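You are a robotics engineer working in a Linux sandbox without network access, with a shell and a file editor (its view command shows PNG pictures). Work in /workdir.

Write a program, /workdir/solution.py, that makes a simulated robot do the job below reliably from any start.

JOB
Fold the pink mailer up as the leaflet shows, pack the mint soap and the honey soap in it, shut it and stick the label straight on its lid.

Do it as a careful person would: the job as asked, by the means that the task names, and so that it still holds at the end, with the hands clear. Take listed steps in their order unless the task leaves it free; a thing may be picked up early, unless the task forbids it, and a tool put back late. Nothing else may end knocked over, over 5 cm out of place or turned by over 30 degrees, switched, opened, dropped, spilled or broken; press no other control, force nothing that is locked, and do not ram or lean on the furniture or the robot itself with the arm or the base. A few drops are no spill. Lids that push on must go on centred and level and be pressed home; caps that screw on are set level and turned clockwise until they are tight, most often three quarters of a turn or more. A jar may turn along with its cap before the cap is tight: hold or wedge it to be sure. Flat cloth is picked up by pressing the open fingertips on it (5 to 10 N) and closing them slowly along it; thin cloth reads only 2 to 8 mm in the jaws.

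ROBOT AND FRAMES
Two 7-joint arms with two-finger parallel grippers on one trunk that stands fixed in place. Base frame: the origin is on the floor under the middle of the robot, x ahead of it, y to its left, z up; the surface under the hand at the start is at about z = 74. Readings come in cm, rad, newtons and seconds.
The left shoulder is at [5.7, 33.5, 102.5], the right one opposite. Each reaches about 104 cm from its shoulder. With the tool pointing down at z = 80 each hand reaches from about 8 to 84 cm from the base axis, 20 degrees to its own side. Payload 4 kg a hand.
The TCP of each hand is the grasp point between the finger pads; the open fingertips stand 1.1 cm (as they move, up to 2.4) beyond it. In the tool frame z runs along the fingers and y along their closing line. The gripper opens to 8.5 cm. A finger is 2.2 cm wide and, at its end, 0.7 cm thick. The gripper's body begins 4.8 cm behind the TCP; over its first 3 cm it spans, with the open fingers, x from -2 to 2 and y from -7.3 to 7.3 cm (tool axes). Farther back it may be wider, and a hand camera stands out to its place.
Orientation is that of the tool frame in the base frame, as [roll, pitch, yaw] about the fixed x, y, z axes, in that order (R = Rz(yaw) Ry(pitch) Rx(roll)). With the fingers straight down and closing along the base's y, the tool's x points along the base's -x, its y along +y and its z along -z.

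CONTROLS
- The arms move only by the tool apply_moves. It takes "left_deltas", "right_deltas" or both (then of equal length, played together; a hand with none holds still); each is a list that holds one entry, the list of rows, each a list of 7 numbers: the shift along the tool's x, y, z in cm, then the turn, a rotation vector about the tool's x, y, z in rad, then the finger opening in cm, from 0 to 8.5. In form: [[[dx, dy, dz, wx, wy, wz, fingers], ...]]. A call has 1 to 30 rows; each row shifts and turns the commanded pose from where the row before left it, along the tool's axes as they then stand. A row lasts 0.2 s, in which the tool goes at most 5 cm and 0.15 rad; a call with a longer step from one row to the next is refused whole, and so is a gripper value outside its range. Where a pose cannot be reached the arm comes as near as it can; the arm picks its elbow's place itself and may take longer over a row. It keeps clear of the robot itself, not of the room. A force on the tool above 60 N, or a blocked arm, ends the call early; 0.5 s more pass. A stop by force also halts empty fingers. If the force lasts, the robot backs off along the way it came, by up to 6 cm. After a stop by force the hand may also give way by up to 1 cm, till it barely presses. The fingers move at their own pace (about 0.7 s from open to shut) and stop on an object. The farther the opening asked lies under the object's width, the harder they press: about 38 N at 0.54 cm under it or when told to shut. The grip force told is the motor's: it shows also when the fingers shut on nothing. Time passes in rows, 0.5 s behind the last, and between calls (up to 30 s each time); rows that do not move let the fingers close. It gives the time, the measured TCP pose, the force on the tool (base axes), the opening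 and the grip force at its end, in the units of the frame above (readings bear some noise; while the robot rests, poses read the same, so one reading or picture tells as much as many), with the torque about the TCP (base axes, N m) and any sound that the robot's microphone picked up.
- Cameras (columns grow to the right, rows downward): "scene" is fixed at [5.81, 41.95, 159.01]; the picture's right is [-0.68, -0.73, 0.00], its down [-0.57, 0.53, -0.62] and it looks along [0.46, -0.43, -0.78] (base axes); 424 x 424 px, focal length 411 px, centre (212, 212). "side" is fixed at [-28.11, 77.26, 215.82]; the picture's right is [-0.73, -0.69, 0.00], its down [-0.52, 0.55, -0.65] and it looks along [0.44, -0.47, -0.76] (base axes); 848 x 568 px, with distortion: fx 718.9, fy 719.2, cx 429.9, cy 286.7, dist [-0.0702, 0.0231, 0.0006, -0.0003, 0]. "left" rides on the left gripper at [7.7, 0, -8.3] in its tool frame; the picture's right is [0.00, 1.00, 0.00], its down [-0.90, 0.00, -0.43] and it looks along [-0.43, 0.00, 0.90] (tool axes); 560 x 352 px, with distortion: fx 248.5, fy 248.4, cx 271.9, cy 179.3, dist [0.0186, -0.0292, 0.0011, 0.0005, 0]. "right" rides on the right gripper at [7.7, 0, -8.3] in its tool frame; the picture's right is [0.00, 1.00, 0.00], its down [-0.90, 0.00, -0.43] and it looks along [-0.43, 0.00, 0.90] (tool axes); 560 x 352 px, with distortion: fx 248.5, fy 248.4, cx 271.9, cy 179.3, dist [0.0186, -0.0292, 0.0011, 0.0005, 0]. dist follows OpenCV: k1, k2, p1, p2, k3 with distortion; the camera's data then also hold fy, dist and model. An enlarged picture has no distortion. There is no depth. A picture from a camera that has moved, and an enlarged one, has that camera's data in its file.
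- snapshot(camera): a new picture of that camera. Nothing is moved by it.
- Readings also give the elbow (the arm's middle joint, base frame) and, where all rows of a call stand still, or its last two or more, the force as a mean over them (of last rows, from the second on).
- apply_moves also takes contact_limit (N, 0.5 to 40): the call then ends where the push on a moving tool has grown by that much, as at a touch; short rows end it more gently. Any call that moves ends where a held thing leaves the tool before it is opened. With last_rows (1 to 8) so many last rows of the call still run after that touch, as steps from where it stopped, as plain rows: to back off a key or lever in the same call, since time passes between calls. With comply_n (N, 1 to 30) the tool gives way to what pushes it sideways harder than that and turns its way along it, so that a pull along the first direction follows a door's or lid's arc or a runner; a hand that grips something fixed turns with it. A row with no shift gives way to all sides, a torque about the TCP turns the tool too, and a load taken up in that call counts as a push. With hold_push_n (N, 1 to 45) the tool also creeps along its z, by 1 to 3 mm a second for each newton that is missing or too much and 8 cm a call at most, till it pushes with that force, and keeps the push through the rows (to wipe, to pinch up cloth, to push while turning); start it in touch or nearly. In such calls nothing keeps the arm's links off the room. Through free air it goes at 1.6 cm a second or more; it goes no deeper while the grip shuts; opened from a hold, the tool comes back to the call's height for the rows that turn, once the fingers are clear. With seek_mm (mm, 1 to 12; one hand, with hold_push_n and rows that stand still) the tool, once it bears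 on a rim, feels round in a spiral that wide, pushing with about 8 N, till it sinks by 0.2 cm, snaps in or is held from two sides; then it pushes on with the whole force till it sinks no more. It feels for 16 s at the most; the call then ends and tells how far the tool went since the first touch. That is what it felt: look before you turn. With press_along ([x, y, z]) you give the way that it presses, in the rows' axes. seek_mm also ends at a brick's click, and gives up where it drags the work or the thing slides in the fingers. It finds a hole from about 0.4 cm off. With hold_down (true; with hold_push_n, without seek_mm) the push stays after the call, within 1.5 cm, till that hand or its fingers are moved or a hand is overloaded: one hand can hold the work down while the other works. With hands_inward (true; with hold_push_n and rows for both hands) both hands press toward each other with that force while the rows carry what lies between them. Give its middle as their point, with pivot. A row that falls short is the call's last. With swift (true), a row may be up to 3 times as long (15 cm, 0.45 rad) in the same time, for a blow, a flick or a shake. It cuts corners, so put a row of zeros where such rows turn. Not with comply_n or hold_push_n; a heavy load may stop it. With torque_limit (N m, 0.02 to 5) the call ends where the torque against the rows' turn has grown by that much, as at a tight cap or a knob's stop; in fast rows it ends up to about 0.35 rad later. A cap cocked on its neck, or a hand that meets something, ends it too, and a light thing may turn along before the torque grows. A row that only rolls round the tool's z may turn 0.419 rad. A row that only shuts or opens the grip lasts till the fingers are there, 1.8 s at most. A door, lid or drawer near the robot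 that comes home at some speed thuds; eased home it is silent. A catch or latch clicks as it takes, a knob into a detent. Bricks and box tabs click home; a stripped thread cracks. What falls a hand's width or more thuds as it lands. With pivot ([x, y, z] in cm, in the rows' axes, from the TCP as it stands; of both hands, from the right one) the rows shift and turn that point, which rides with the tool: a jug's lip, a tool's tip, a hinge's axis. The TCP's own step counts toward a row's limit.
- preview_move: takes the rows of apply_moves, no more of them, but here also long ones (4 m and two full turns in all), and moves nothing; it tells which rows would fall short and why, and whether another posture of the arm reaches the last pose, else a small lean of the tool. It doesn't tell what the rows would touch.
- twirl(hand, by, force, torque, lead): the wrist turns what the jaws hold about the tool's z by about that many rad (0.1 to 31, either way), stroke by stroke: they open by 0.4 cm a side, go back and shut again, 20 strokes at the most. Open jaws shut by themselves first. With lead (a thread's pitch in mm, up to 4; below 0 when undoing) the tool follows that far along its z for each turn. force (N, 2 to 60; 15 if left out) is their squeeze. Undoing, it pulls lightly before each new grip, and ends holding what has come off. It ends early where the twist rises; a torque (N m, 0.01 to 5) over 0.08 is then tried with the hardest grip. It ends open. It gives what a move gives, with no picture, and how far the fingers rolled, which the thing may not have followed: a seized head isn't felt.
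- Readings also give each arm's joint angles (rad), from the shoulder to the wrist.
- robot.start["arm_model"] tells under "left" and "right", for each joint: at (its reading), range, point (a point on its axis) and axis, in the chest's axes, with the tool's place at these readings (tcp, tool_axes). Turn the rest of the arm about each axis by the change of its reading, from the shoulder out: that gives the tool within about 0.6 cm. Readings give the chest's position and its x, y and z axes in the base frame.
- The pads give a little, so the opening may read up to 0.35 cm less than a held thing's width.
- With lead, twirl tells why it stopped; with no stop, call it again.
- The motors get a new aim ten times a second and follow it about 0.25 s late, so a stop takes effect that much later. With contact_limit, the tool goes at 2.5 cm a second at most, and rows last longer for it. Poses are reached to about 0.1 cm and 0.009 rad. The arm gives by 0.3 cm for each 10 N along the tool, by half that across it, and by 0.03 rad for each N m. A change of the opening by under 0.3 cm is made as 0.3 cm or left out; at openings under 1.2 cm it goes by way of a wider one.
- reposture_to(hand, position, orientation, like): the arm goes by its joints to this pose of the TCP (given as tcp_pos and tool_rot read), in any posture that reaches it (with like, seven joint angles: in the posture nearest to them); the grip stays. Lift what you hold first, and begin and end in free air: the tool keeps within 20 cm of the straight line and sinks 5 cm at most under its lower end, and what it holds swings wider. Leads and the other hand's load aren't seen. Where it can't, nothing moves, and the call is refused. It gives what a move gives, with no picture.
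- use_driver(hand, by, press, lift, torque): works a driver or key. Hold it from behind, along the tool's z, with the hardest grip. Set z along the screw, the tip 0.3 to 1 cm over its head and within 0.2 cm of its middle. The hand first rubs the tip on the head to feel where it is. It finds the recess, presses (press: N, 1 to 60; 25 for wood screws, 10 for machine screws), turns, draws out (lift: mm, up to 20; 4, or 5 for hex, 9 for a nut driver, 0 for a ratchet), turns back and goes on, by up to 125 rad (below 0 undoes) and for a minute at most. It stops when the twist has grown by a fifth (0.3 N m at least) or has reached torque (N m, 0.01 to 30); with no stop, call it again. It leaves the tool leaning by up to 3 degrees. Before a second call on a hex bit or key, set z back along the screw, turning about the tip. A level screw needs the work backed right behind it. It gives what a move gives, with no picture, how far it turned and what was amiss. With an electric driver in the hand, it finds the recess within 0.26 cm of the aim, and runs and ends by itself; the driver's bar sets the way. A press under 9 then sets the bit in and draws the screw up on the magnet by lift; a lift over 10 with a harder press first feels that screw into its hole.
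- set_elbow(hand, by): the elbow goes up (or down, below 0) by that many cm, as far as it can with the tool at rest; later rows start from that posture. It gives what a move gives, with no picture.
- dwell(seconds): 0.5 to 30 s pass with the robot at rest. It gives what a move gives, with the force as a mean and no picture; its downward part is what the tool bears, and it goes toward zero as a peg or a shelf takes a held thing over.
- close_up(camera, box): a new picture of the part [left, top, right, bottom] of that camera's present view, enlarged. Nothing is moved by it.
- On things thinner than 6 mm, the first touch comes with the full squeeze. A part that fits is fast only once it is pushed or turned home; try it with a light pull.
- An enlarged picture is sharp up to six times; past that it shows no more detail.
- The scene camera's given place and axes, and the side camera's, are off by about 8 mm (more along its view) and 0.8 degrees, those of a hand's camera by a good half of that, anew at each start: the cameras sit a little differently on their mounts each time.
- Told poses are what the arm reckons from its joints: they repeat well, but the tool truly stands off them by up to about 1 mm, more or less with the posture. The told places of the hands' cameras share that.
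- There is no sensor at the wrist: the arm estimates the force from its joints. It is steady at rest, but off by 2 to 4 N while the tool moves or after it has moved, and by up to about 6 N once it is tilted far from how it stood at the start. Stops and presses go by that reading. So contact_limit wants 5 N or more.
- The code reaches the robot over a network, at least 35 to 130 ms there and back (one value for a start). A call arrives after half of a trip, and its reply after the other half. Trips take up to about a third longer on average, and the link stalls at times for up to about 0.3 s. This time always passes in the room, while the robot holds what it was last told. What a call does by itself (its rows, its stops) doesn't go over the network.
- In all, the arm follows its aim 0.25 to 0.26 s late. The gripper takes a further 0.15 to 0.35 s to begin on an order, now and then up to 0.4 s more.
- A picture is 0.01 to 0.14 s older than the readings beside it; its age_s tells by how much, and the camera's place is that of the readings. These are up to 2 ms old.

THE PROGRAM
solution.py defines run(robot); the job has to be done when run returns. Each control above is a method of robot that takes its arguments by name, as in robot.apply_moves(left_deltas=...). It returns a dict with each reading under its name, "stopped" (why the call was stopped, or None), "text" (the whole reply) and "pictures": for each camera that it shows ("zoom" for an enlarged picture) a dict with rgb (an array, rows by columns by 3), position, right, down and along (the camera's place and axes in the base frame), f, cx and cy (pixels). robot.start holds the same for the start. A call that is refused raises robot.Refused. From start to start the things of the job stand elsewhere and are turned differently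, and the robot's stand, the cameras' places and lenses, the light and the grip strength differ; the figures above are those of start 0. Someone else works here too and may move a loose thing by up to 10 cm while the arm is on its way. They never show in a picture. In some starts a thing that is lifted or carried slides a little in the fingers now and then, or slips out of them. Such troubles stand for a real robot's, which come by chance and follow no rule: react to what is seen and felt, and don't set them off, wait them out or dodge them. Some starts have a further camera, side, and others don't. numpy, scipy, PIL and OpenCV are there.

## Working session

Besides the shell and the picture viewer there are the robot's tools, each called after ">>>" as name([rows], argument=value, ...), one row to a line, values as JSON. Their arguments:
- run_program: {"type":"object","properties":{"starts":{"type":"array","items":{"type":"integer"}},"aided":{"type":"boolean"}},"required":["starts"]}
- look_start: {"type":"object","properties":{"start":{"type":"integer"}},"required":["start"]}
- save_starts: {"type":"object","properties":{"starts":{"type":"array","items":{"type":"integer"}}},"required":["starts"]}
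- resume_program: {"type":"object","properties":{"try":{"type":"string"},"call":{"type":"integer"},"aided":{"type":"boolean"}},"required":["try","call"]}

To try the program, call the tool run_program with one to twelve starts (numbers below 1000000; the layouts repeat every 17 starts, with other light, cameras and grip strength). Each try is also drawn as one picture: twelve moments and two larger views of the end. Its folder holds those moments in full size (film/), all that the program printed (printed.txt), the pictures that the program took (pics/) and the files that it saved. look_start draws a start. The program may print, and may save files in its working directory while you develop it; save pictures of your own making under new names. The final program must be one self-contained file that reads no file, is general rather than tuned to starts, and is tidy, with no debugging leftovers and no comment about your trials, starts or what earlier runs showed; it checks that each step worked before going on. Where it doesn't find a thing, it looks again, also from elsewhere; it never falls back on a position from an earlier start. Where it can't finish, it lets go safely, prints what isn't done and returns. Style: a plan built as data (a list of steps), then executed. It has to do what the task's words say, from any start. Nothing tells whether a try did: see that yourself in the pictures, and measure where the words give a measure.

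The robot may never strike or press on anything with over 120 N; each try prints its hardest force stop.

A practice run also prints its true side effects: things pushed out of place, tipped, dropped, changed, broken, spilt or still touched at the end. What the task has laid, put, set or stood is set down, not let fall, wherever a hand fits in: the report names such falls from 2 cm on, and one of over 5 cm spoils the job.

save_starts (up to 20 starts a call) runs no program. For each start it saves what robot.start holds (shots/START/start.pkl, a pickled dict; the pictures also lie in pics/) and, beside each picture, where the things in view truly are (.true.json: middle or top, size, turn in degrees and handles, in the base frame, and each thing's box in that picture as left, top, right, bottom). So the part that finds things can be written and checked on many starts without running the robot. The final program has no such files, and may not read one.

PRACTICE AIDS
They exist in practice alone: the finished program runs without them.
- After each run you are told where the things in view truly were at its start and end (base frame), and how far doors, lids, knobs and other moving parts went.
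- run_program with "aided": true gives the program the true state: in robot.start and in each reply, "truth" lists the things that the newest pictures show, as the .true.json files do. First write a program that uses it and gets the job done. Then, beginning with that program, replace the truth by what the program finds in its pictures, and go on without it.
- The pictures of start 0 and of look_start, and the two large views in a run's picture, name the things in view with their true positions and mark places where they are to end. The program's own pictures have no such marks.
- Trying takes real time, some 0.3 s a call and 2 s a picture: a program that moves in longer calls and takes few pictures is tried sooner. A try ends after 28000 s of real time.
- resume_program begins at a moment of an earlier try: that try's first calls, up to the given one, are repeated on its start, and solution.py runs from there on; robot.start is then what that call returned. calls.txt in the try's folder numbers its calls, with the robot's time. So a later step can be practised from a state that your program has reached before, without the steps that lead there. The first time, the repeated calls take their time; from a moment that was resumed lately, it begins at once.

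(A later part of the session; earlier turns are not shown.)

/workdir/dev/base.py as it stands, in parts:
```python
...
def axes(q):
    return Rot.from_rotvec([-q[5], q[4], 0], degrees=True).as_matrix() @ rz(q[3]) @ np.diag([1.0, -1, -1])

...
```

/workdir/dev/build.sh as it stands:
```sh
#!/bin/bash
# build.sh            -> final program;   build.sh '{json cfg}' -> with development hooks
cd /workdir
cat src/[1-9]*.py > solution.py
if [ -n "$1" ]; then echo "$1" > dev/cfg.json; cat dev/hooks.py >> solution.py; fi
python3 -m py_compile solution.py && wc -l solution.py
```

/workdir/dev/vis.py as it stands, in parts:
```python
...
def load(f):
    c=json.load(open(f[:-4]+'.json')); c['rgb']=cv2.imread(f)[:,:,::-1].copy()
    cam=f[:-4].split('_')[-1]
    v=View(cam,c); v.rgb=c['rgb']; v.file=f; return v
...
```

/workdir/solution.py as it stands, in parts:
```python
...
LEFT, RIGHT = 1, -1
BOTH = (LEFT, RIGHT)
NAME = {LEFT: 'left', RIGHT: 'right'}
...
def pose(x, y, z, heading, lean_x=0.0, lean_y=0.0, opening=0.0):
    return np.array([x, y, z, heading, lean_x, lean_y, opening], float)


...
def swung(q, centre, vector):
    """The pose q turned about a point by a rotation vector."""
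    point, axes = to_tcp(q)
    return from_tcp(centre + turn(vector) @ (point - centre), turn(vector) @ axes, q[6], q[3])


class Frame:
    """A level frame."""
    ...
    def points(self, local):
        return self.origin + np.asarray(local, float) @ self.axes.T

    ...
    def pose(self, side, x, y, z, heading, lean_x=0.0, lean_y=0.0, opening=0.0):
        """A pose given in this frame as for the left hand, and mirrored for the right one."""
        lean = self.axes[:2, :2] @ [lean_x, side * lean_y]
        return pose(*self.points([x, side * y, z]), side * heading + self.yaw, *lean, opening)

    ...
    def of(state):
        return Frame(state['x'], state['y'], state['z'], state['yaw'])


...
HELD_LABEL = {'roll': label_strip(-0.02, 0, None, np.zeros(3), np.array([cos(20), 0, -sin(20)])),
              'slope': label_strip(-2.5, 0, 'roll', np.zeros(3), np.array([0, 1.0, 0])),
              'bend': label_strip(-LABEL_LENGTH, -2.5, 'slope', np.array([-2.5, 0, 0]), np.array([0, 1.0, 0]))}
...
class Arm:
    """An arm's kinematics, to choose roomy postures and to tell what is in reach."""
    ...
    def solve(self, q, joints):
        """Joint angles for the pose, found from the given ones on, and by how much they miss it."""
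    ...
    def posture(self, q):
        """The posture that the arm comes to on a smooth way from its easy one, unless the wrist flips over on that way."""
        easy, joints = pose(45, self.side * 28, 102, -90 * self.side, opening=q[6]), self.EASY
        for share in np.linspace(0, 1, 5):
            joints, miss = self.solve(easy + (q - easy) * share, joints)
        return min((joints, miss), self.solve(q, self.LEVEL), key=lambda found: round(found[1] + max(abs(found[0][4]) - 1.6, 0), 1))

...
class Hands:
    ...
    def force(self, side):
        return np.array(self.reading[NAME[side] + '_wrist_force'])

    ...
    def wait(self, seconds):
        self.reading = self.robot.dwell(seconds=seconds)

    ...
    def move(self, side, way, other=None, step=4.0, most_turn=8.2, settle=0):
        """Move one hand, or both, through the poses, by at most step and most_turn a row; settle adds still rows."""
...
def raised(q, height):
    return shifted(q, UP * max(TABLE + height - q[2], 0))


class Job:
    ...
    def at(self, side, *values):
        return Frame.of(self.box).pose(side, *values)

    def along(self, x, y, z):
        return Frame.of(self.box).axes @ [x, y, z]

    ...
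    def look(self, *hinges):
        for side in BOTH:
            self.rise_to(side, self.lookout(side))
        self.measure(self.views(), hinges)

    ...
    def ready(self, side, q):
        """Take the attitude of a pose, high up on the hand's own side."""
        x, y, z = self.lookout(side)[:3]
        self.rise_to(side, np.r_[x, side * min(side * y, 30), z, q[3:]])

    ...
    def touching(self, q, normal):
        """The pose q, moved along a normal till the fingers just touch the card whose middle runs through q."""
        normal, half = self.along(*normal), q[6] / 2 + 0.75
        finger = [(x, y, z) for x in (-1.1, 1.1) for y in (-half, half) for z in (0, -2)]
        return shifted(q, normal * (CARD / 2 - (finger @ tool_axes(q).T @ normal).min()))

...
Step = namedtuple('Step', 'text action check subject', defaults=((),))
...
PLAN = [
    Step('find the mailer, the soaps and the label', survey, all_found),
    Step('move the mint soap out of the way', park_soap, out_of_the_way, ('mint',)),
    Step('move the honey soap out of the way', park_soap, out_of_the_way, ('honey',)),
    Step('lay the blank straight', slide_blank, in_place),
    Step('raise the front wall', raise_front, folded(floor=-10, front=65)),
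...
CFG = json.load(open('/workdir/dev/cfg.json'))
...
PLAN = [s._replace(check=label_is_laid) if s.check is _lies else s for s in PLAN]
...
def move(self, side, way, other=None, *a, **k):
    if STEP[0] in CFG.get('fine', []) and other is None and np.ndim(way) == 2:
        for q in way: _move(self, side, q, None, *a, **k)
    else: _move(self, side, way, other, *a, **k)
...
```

```bash
cd /workdir; grep -v '^    ' runs/054_start37/log.txt | cut -c1-160
```

```text
STEP 18 call 431 t0 lay the label straight on the lid
  look@433 (47.0 15.7 -4.7) ag 1.00 err 0.00 0.13 0.3 F90/89 B90/91 L81/91 T90/88 lfe90/89 lbe90/? lo90/90 lt90/89 li90/90 lw75/89 rfe90/? rbe90/? ro90/? rt90/8
  edge@437 0.25 -0.24 -4.9 ag 0.86 roll 12 true label [ 0.2 -2.4  7.2] yaw -10.0 tilt 21
  edge@441 0.10 0.00 -0.3 ag 0.86 roll 12 true label [ 0.1 -2.4  7.2] yaw -5.0 tilt 22
  look@453 (47.0 15.7 -5.2) ag 1.00 err 0.04 0.09 -0.2 F90/? B91/? L83/? T92/? lfe90/89 lbe90/89 lo90/90 lt90/89 li90/90 lw75/89 rfe90/? rbe90/89 ro90/90 rt90/8
  label [-0.2 -2.1  5.7] yaw 0.3 ag 1.00 true label [-0.2 -2.1  5.7] yaw 0.0 tilt 3
  peak 9
STEP 19 call 455 t878 press the label on
  glance@460 ag 1.00 d 0.12 0.0
  look@474 (47.0 15.6 -5.2) ag 0.97 err -0.00 0.02 -0.2 F90/? B91/? L83/? T91/? lfe90/? lbe90/89 lo90/90 lt90/89 li90/90 lw75/89 rfe90/? rbe90/89 ro90/90 rt90/8
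  label [-0.2 -2.1  5.7] yaw 0.1 ag 1.00 true label [-0.2 -2.1  5.6] yaw 0.0 tilt 3
  peak 3
DONE call 476 t920
```

```bash
cd /workdir; cat shots/3/pics/000_scene.true.json | python3 -c "
import json,sys
for t in json.load(sys.stdin)['things']:
    if 'label' in t['name'] or 'leaflet' in t['name']: print(t)"
```

```text
{'name': 'label', 'centre': [30.9, -18.1, 81.5], 'size': [5.8, 7.0, 0.0], 'yaw': -124.0, 'tilt': 0, 'foot_top_z': [81.5, 81.6], 'box': [255, 143, 286, 159]}
{'name': 'label stand', 'centre': [33.8, -20.1, 77.7], 'size': [10.0, 10.0, 7.5], 'yaw': -124.0, 'tilt': 0, 'foot_top_z': [74.0, 81.5], 'box': [238, 143, 284, 180]}
```

```bash
cd /workdir
cat > dev/flip.py <<'E'


def flip(job):
    hands = job.hands
    def end(side, gap, lean=62, z=2.8, roll=0):
        q = job.touching(job.at(side, 0, 9.15 + gap, z, -90, 0, lean, 5.0), [0, side, 0])
        return swung(q, Frame.of(job.box).points([0, 0, z]), job.along(0, roll, 0))
    def shots(tag):
        for side in BOTH:
            p = job.robot.close_up(camera=NAME[side], box=[150, 40, 400, 200])['pictures']['zoom']
            cv2.imwrite(f'flip_{tag}_{NAME[side]}.png', p['rgb'][..., ::-1])
        t = job.robot.T.get('label'); b = job.robot.T.get('pink mailer')
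        print(tag, t and (t['centre'], t['tilt'], t['when']), b and (b['centre'], b['tilt']))
    for side in BOTH:
        job.ready(side, end(side, 3))
        hands.move(side, [raised(end(side, 2), 16), end(side, 2)])
    hands.move(LEFT, end(LEFT, 0), end(RIGHT, 0), step=1)
    hands.move(LEFT, end(LEFT, -0.5), end(RIGHT, -0.5), step=0.3, settle=2)
    print(hands.force(LEFT), hands.force(RIGHT))
    hands.move(LEFT, end(LEFT, -0.5, 62, 20), end(RIGHT, -0.5, 62, 20), step=1.5)
    hands.move(LEFT, *([end(s, -0.5, l, 20) for l in (70, 80, 90)] for s in BOTH), most_turn=4)
    shots('0')
    for a, b in ((0, 90), (90, 135), (135, 170)):
        hands.move(LEFT, *([end(s, -0.5, 90, 20, CFG['way'] * r) for r in np.linspace(a, b, 10)[1:]] for s in BOTH), most_turn=5, settle=5)
        shots(str(b))
    hands.wait(10)
    shots('late')


PLAN[CFG['resume'][1]:] = [Step('flip', flip, lambda job: True)]
E
dev/build.sh '{"resume":["054_start37",20],"way":1}'; cat dev/flip.py >> solution.py
python3 - <<'E'
exec(open('/workdir/dev/vis.py').read())
import pickle
st=pickle.load(open('/workdir/shots/3/start.pkl','rb'))
F=Frame(47,15.6,74,-5)
for way in (1,-1):
  for side in BOTH:
    A=Arm(st,side); j=A.posture(F.pose(side,0,12,2.8,-90,0,62,5))[0]; out=[]
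    for l in (62,75,90): j,m=A.solve(F.pose(side,0,9,20,-90,0,l,5),j)
    for r in range(0,171,10):
        j,m=A.solve(swung(F.pose(side,0,9,20,-90,0,90,5),F.points([0,0,20]),F.axes@[0,way*r,0]),j); out.append(m)
    print(way,side,np.round(out,1),j, A.limits[-1])
E
```

```text
1639 solution.py
1 1 [0. 0. 0. 0. 0. 0. 0. 0. 0. 0. 0. 0. 0. 0. 0. 0. 0. 0.] [-0.8   1.17 -0.51  1.59 -0.77  1.52 -0.44] [-3.05  3.05]
1 -1 [0. 0. 0. 0. 0. 0. 0. 0. 0. 0. 0. 0. 0. 0. 0. 0. 0. 0.] [-0.61  1.8  -1.44  2.04  0.    0.04 -1.14] [-3.05  3.05]
-1 1 [ 0.   0.   0.   0.1  0.6  0.7  0.6  0.6  0.6  0.8  1.2  2.   3.1  5.4  7.9 10.5 13.5 16.5] [-0.53  2.17 -3.02  1.69  1.16  1.85  3.02] [-3.05  3.05]
-1 -1 [0.  0.  0.  0.  0.  0.  0.  0.  0.  0.  0.  0.  0.  0.  0.1 1.  4.8 9.7] [-0.58  2.11 -1.77  2.04  1.58  0.42  3.02] [-3.05  3.05]
```

>>> resume_program(try="054_start37", call=476, aided=true)

```text
start 37: the program ran to its end; ended at 972 s after 25 calls; force stops 0; side effects: so mailer right side is still touched; so mailer left side is still touched; picture: runs/055_start37/film.png
truly, at the start (base frame, cm): pink mailer middle [35.6, 8.3, 74.1], turned -41.0 degrees; mint soap middle [30.8, 36.6, 75.0], turned 166.0 degrees; pink mailer inside top [35.8, 8.6, 74.2], turned -41.0 degrees; honey soap middle [41.8, 44.0, 75.0], turned -176.0 degrees; label middle [30.9, -18.1, 81.5], turned -124.0 degrees; pink mailer right front ear middle [38.9, -4.6, 74.1], turned to -0.0 degrees (shut 90.0, open 0.0); pink mailer right outer wall middle [44.5, 0.5, 74.1], turned to -0.0 degrees (shut 90.0, open 0.0); pink mailer front wall middle [30.5, 2.5, 74.1], turned to 0.0 degrees (shut 90.0, open 0.0); pink mailer right wall top middle [46.8, -1.5, 74.1],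 turned to -0.0 degrees (shut 90.0, open 0.0); pink mailer right inner wall middle [49.0, -3.5, 74.1], turned to -0.0 degrees (shut 90.0, open 0.0); pink mailer right back ear middle [48.8, 6.8, 74.1], turned to 0.0 degrees (shut 90.0, open 0.0); pink mailer back wall middle [40.6, 14.1, 74.1], turned to -0.0 degrees (shut 90.0, open 0.0); label stand middle [33.8, -20.1, 77.7], turned -124.0 degrees; pink mailer left front ear middle [22.3, 9.8, 74.1], turned to -0.0 degrees (shut 90.0, open 0.0); pink mailer left outer wall middle [26.6, 16.1, 74.1], turned to -0.0 degrees (shut 90.0, open 0.0); pink mailer right lid wing middle [53.4, 13.1, 74.1], turned to 0.0 degrees (shut 90.0, open 0.0)
truly, at the end (base frame, cm): pink mailer middle [46.7, 15.7, 96.8], turned -95.0 degrees; pink mailer inside top [46.3, 15.7, 96.6], turned -95.0 degrees; honey soap middle [54.0, 16.6, 75.0], turned 175.0 degrees; label middle [42.2, 14.0, 85.6], turned -95.0 degrees; pink mailer left outer wall middle [47.9, 24.7, 94.0], turned to 90.5 degrees (shut 90.0, open 0.0); pink mailer right outer wall middle [46.2, 6.6, 94.0], turned to 90.4 degrees (shut 90.0, open 0.0); pink mailer left inner wall middle [47.9, 24.2, 93.9], turned to 90.3 degrees (shut 90.0, open 0.0); pink mailer right inner wall middle [46.3, 7.2, 93.9], turned to 91.1 degrees (shut 90.0, open 0.0); pink mailer left back ear middle [45.1, 24.7, 93.8], turned to 91.1 degrees (shut 90.0, open 0.0); pink mailer left front ear middle [50.6, 24.2, 94.5], turned to 90.9 degrees (shut 90.0, open 0.0); pink mailer left wall top middle [48.2, 24.4, 91.2], turned to 89.0 degrees (shut 90.0, open 0.0); pink mailer right wall top middle [46.6, 6.9, 91.2], turned to 88.2 degrees (shut 90.0, open 0.0); pink mailer left lid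 wing middle [45.4, 24.2, 85.8], turned to 86.9 degrees (shut 90.0, open 0.0); pink mailer right lid wing middle [43.9, 7.6, 85.8], turned to 88.0 degrees (shut 90.0, open 0.0); pink mailer front wall middle [51.9, 15.2, 94.6], turned to 89.4 degrees (shut 90.0, open 0.0); pink mailer back wall middle [42.2, 16.1, 93.4], turned to 89.7 degrees (shut 90.0, open 0.0)
truly, parts that move: pink mailer right front ear turns from 90 (shut) to 0 (open) degrees: -0 at the start, -0 to 90.7 on the way, 90.7 at the end; pink mailer right outer wall turns from 90 (shut) to 0 (open) degrees: -0 at the start, -0 to 90.4 on the way, 90.4 at the end; pink mailer front wall turns from 90 (shut) to 0 (open) degrees: 0 at the start, 0 to 89.4 on the way, 89.4 at the end; pink mailer right wall top turns from 90 (shut) to 0 (open) degrees: -0 at the start, -0 to 88.2 on the way, 88.2 at the end; pink mailer right inner wall turns from 90 (shut) to 0 (open) degrees: -0 at the start, -0 to 91.1 on the way, 91.1 at the end; pink mailer right back ear turns from 90 (shut) to 0 (open) degrees: 0 at the start, 0 to 91.1 on the way, 91.1 at the end; pink mailer back wall turns from 90 (shut) to 0 (open) degrees: -0 at the start, -0 to 91 on the way, 89.7 at the end; pink mailer left front ear turns from 90 (shut) to 0 (open) degrees: -0 at the start, -0 to 90.9 on the way, 90.9 at the end
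[-2.4  4.8 -1.5] [ -3.8 -10.7   2.4]
0 ([46.8, 13.6, 96.8], 1, 488) ([47.1, 15.6, 91.3], 1)
90 ([49.6, 13.4, 94.0], 90, 492) ([44.3, 15.9, 94.1], 93)
135 ([46.2, 13.6, 83.7], 104, 495) ([45.1, 15.9, 96.0], 138)
170 ([42.2, 14.0, 85.6], 90, 498) ([46.7, 15.7, 96.8], 173)
late ([42.2, 14.0, 85.6], 90, 501) ([46.7, 15.7, 96.8], 173)
DONE call 501 t972
```

```bash
cd /workdir; python3 - <<'E'
import cv2,numpy as np
ims=[cv2.resize(cv2.imread(f'runs/055_start37/flip_{t}_{s}.png'),(500,320)) for s in('left','right') for t in('0','90','135')]
cv2.imwrite('pics/m.png',np.vstack([np.hstack(ims[:3]),np.hstack(ims[3:])]))
E
```

```text
(no output)
```

View /workdir/pics/m.png

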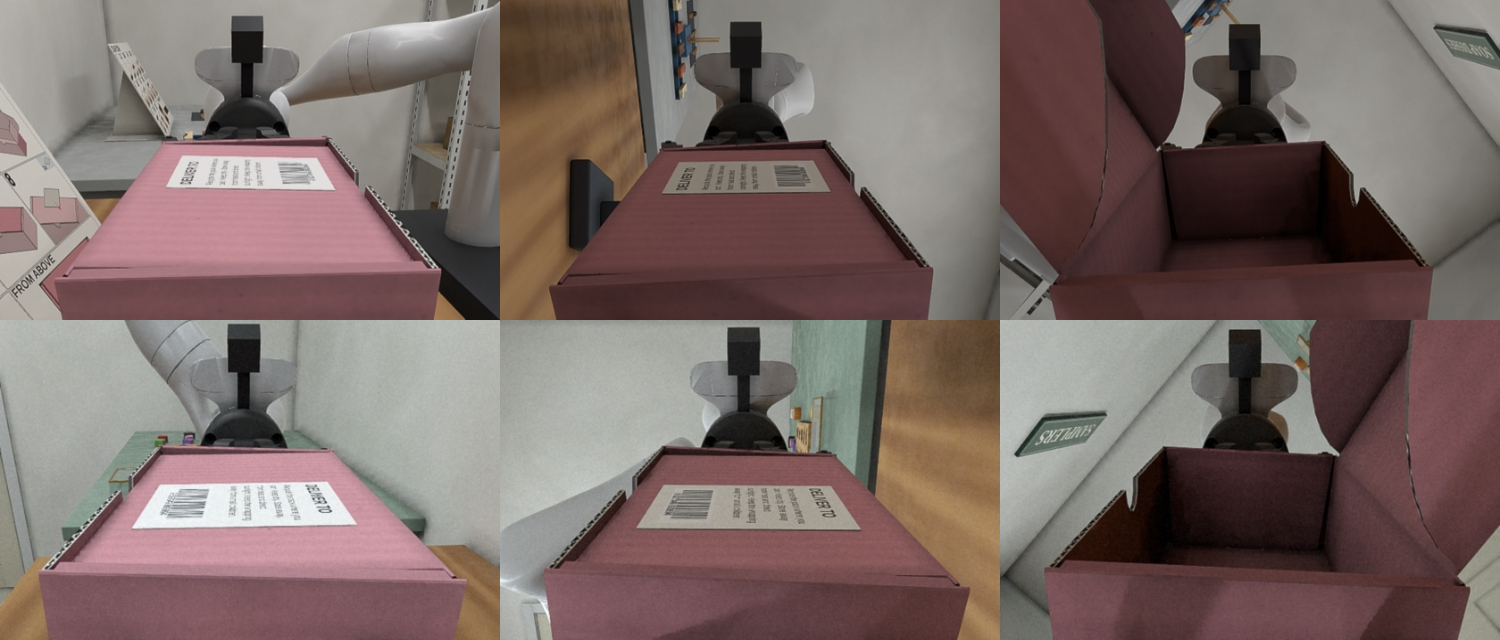

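View /workdir/runs/055_start37/film.png

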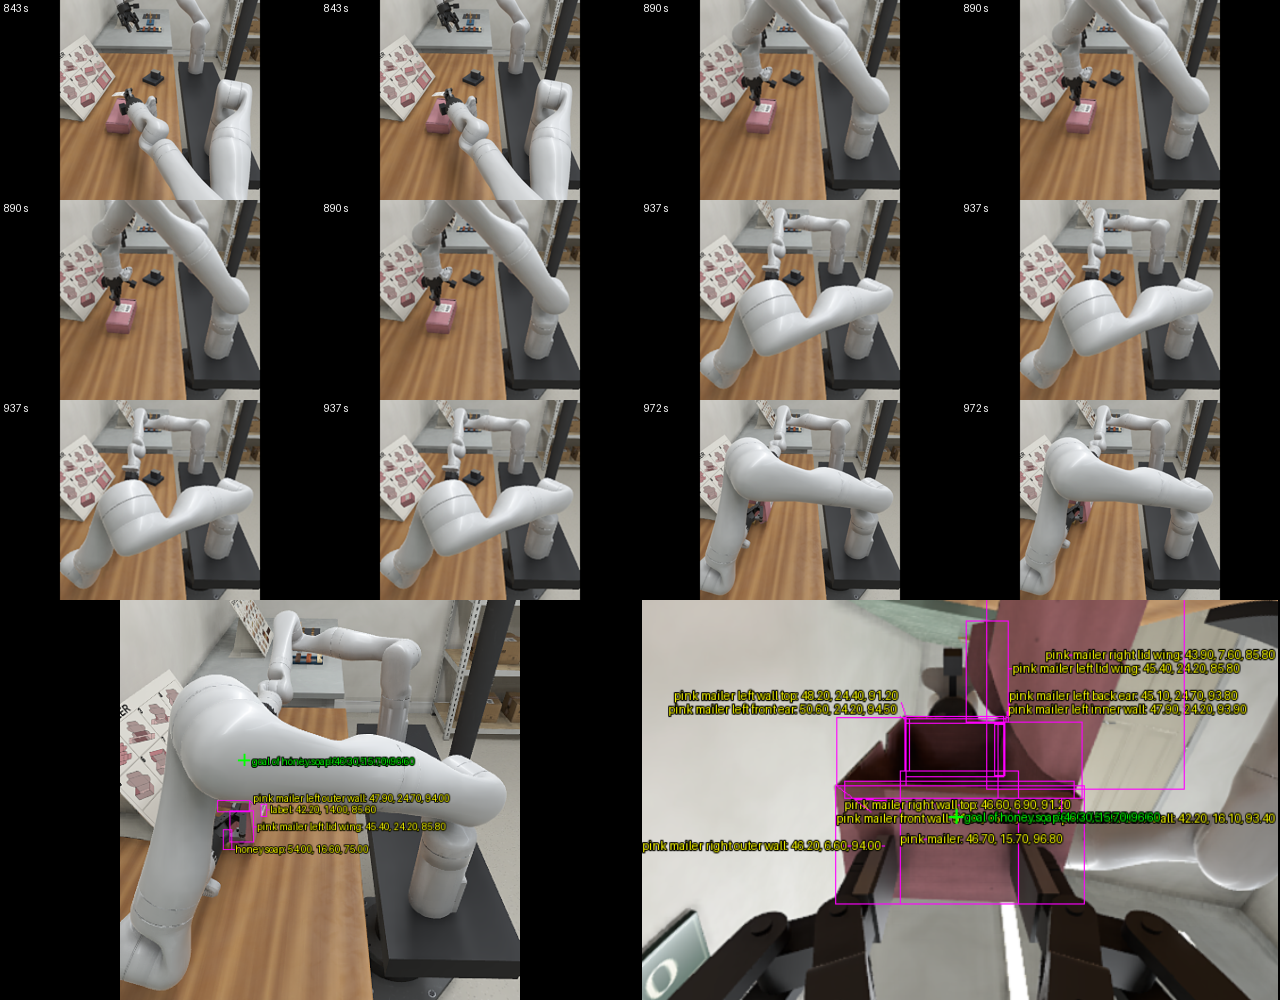

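```bash
cd /workdir; grep '^STEP 1[1-3]' runs/052_start38/log.txt; python3 - <<'E'
s=open('dev/flip.py').read()
i=s.index("    shots('0')")
s=s[:i]+'''    N[0] += 1
    shots(f'{N[0]}_0')
    hands.move(LEFT, *([end(s, -0.5, 90, 20, r) for r in np.linspace(0, 170, 20)[1:]] for s in BOTH), most_turn=6, settle=5)
    hands.wait(5)
    shots(f'{N[0]}_170')
    hands.move(LEFT, *([end(s, -0.5, 90, 20, r) for r in np.linspace(170, 0, 20)[1:]] for s in BOTH), most_turn=6)
    hands.move(LEFT, *([end(s, -0.5, l, 20) for l in (80, 70, 62)] + [end(s, -0.5)] for s in BOTH), most_turn=4, step=1.5)
    hands.move(LEFT, *([end(s, 0.3), end(s, 2), raised(end(s, 2), 16)] for s in BOTH), step=1.5)
    job.look()


N = [0]
PLAN[19:] = [Step('flip', flip, label_is_laid), PLAN[19], Step('flip', flip, label_is_laid)]
'''
open('dev/flip.py','w').write(s)
E
dev/build.sh '{"resume":["052_start38",11],"first":13}'; cat dev/flip.py >> solution.py
```

```text
STEP 11 call 294 t595 pack the mint soap
STEP 12 call 315 t624 pack the honey soap
STEP 13 call 335 t651 fold the right wing in
1639 solution.py
```

>>> resume_program(try="052_start38", call=294, aided=true)

```text
start 38: the program ran to its end; ended at 979 s after 205 calls; force stops 0; side effects: none; picture: runs/056_start38/film.png
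truly, at the start (base frame, cm): pink mailer middle [53.1, 21.2, 74.1], turned 106.0 degrees; mint soap middle [39.8, 38.9, 75.0], turned -98.0 degrees; pink mailer inside top [52.7, 21.1, 74.2], turned 106.0 degrees; honey soap middle [66.7, 44.3, 75.0], turned -5.0 degrees; label middle [42.0, -29.4, 81.5], turned -68.0 degrees; pink mailer right inner wall middle [48.1, 38.3, 74.1], turned to -0.0 degrees (shut 90.0, open 0.0); pink mailer left lid wing middle [41.3, 6.9, 74.1], turned to 0.0 degrees (shut 90.0, open 0.0); pink mailer right wall top middle [48.9, 35.5, 74.1], turned to -0.0 degrees (shut 90.0, open 0.0); pink mailer right outer wall middle [49.8, 32.6, 74.1], turned to -0.0 degrees (shut 90.0, open 0.0); pink mailer left back ear middle [49.0, 8.5, 74.1], turned to 0.0 degrees (shut 90.0, open 0.0); pink mailer right back ear middle [42.8, 29.6, 74.1], turned to 0.0 degrees (shut 90.0, open 0.0); pink mailer right front ear middle [57.3, 33.8, 74.1], turned to -0.0 degrees (shut 90.0, open 0.0); pink mailer tuck flap middle [31.5, 14.8, 74.1], turned to -0.0 degrees (shut 90.0, open 0.0); pink mailer lid middle [38.4, 16.9, 74.1], turned to -0.0 degrees (shut 90.0, open 0.0); pink mailer right lid wing middle [35.5, 26.7, 74.1], turned to 0.0 degrees (shut 90.0, open 0.0); pink mailer left inner wall middle [58.1, 4.0, 74.1], turned to -0.0 degrees (shut 90.0, open 0.0)
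truly, at the end (base frame, cm): pink mailer middle [48.4, 7.7, 74.1], turned -89.0 degrees; mint soap middle [44.0, 49.0, 75.0], turned -150.0 degrees; pink mailer inside top [48.8, 7.7, 74.2], turned -89.0 degrees; honey soap middle [66.7, 44.3, 75.0], turned -5.0 degrees; label middle [48.3, 5.4, 79.6], turned -90.0 degrees; pink mailer right wall top middle [48.5, -1.2, 79.7], turned to 88.0 degrees (shut 90.0, open 0.0); pink mailer left wall top middle [48.3, 16.6, 79.7], turned to 88.2 degrees (shut 90.0, open 0.0); label stand middle [45.3, -28.1, 77.7], turned -68.0 degrees; pink mailer right lid wing middle [48.5, -0.6, 77.4], turned to 88.9 degrees (shut 90.0, open 0.0); pink mailer right outer wall middle [48.5, -1.4, 76.9], turned to 89.5 degrees (shut 90.0, open 0.0); pink mailer left lid wing middle [48.3, 16.0, 77.4], turned to 89.1 degrees (shut 90.0, open 0.0); pink mailer left outer wall middle [48.3, 16.8, 76.9], turned to 89.5 degrees (shut 90.0, open 0.0); pink mailer left back ear middle [51.0, 16.6, 76.7], turned to 89.4 degrees (shut 90.0, open 0.0); pink mailer right back ear middle [51.3, -1.1, 76.7], turned to 89.4 degrees (shut 90.0, open 0.0); pink mailer right inner wall middle [48.5, -0.9, 77.0], turned to 91.3 degrees (shut 90.0, open 0.0); pink mailer left inner wall middle [48.3, 16.3, 77.0], turned to 91.0 degrees (shut 90.0, open 0.0)
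truly, parts that move: pink mailer right inner wall turns from 90 (shut) to 0 (open) degrees: -0 at the start, -0 to 106.7 on the way, 91.3 at the end; pink mailer left lid wing turns from 90 (shut) to 0 (open) degrees: 0 at the start, -0.6 to 172 on the way, 89.1 at the end; pink mailer right wall top turns from 90 (shut) to 0 (open) degrees: -0 at the start, -0 to 100.8 on the way, 88 at the end; pink mailer right outer wall turns from 90 (shut) to 0 (open) degrees: -0 at the start, -0 to 90.4 on the way, 89.5 at the end; pink mailer left back ear turns from 90 (shut) to 0 (open) degrees: 0 at the start, -27.3 to 156.7 on the way, 89.4 at the end; pink mailer right back ear turns from 90 (shut) to 0 (open) degrees: 0 at the start, -27.3 to 153.2 on the way, 89.4 at the end; pink mailer right front ear turns from 90 (shut) to 0 (open) degrees: -0 at the start, -7.5 to 163.3 on the way, 89.5 at the end; pink mailer tuck flap turns from 90 (shut) to 0 (open) degrees: -0 at the start, -0 to 112.9 on the way, 88.2 at the end
[-3.2  5.7 -2. ] [ 1.3 -8.8  0.1]
1_0 ([48.5, 5.4, 97.0], 2, 428) ([48.6, 7.7, 91.4], 0)
1_170 ([49.4, 5.4, 91.2], 167, 433) ([48.2, 7.7, 96.6], 170)
[-4.4  3.5 -2. ] [-1.3 -9.5  1.2]
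2_0 ([48.4, 5.4, 96.9], 3, 480) ([48.5, 7.7, 91.4], 0)
2_170 ([49.2, 5.4, 91.1], 168, 485) ([48.0, 7.7, 96.6], 171)
DONE call 499 t979
```

```bash
cd /workdir; python3 - <<'E'
import cv2,numpy as np
ims=[cv2.resize(cv2.imread(f'runs/056_start38/flip_{t}_right.png'),(1000,640))[150:520,100:900] for t in('1_0','1_170','2_0','2_170')]
ims=[np.clip(i*(200/np.percentile(i,95)),0,255).astype(np.uint8) for i in ims]
cv2.imwrite('pics/m.png',np.vstack([np.hstack(ims[:2]),np.hstack(ims[2:])]))
E
grep '^  edge\|^  label' runs/056_start38/log.txt
```

```text
  edge@398 0.31 0.11 -1.2 ag 0.87 roll 1 true label [ 0.6 -2.1  7.1] yaw -1.0 tilt 18
  edge@402 0.01 -0.05 -0.4 ag 0.86 roll 1 true label [ 0.3 -2.3  7.2] yaw 0.0 tilt 19
  label [-0.1 -2.3  5.7] yaw -0.9 ag 1.00 true label [-0.1 -2.3  5.7] yaw -1.0 tilt 2
  label [-0.1 -2.3  5.7] yaw -0.9 ag 1.00 true label [-0.1 -2.4  5.7] yaw -1.0 tilt 2
  label [-0.1 -2.3  5.7] yaw -0.8 ag 1.00 true label [-0.1 -2.3  5.6] yaw -1.0 tilt 2
  label [-0.1 -2.3  5.7] yaw -0.9 ag 1.00 true label [-0.1 -2.3  5.6] yaw -1.0 tilt 2
```

View /workdir/pics/m.png

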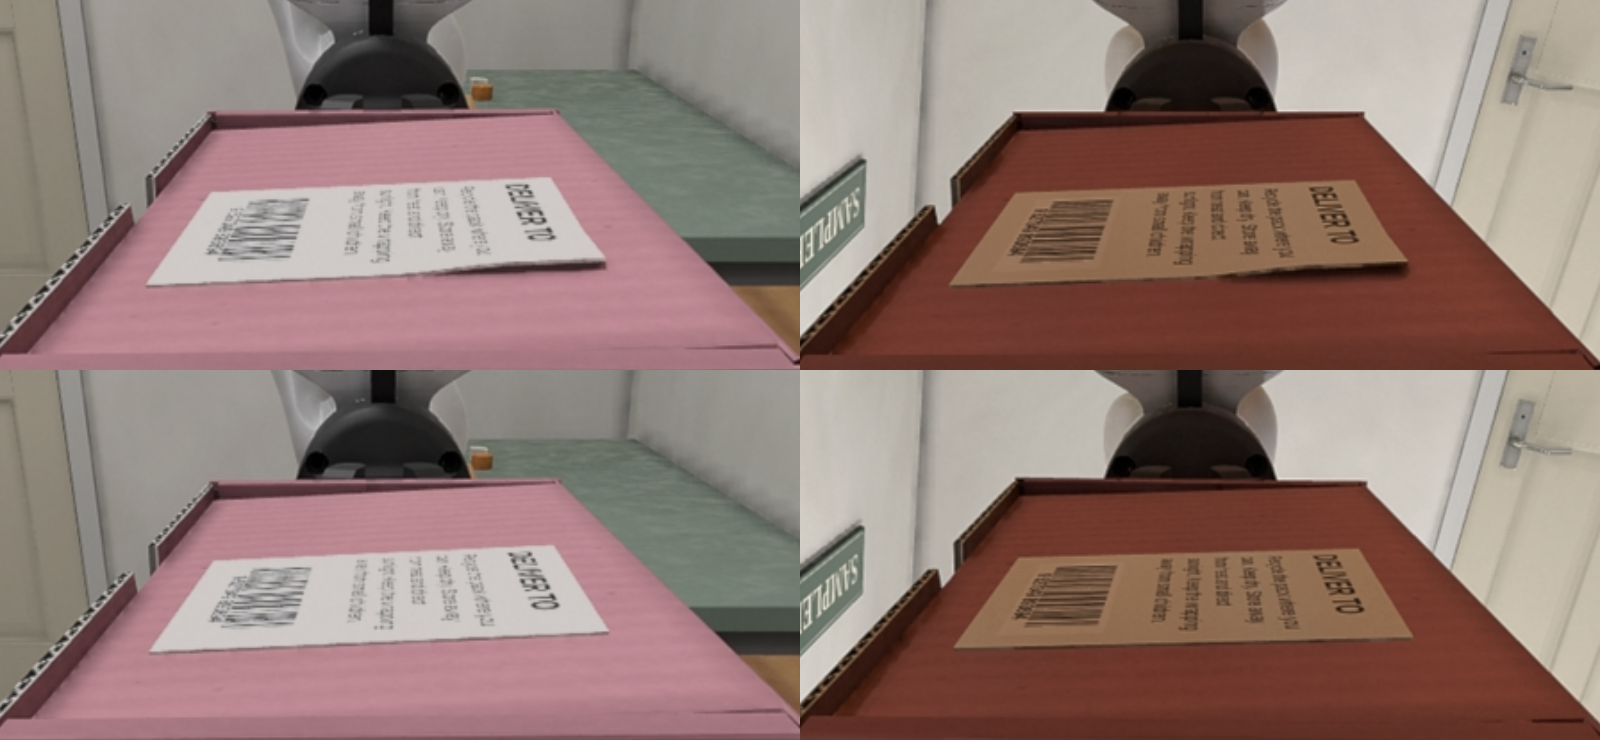

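```bash
cd /workdir
dev/build.sh
```

```text
1489 solution.py
```

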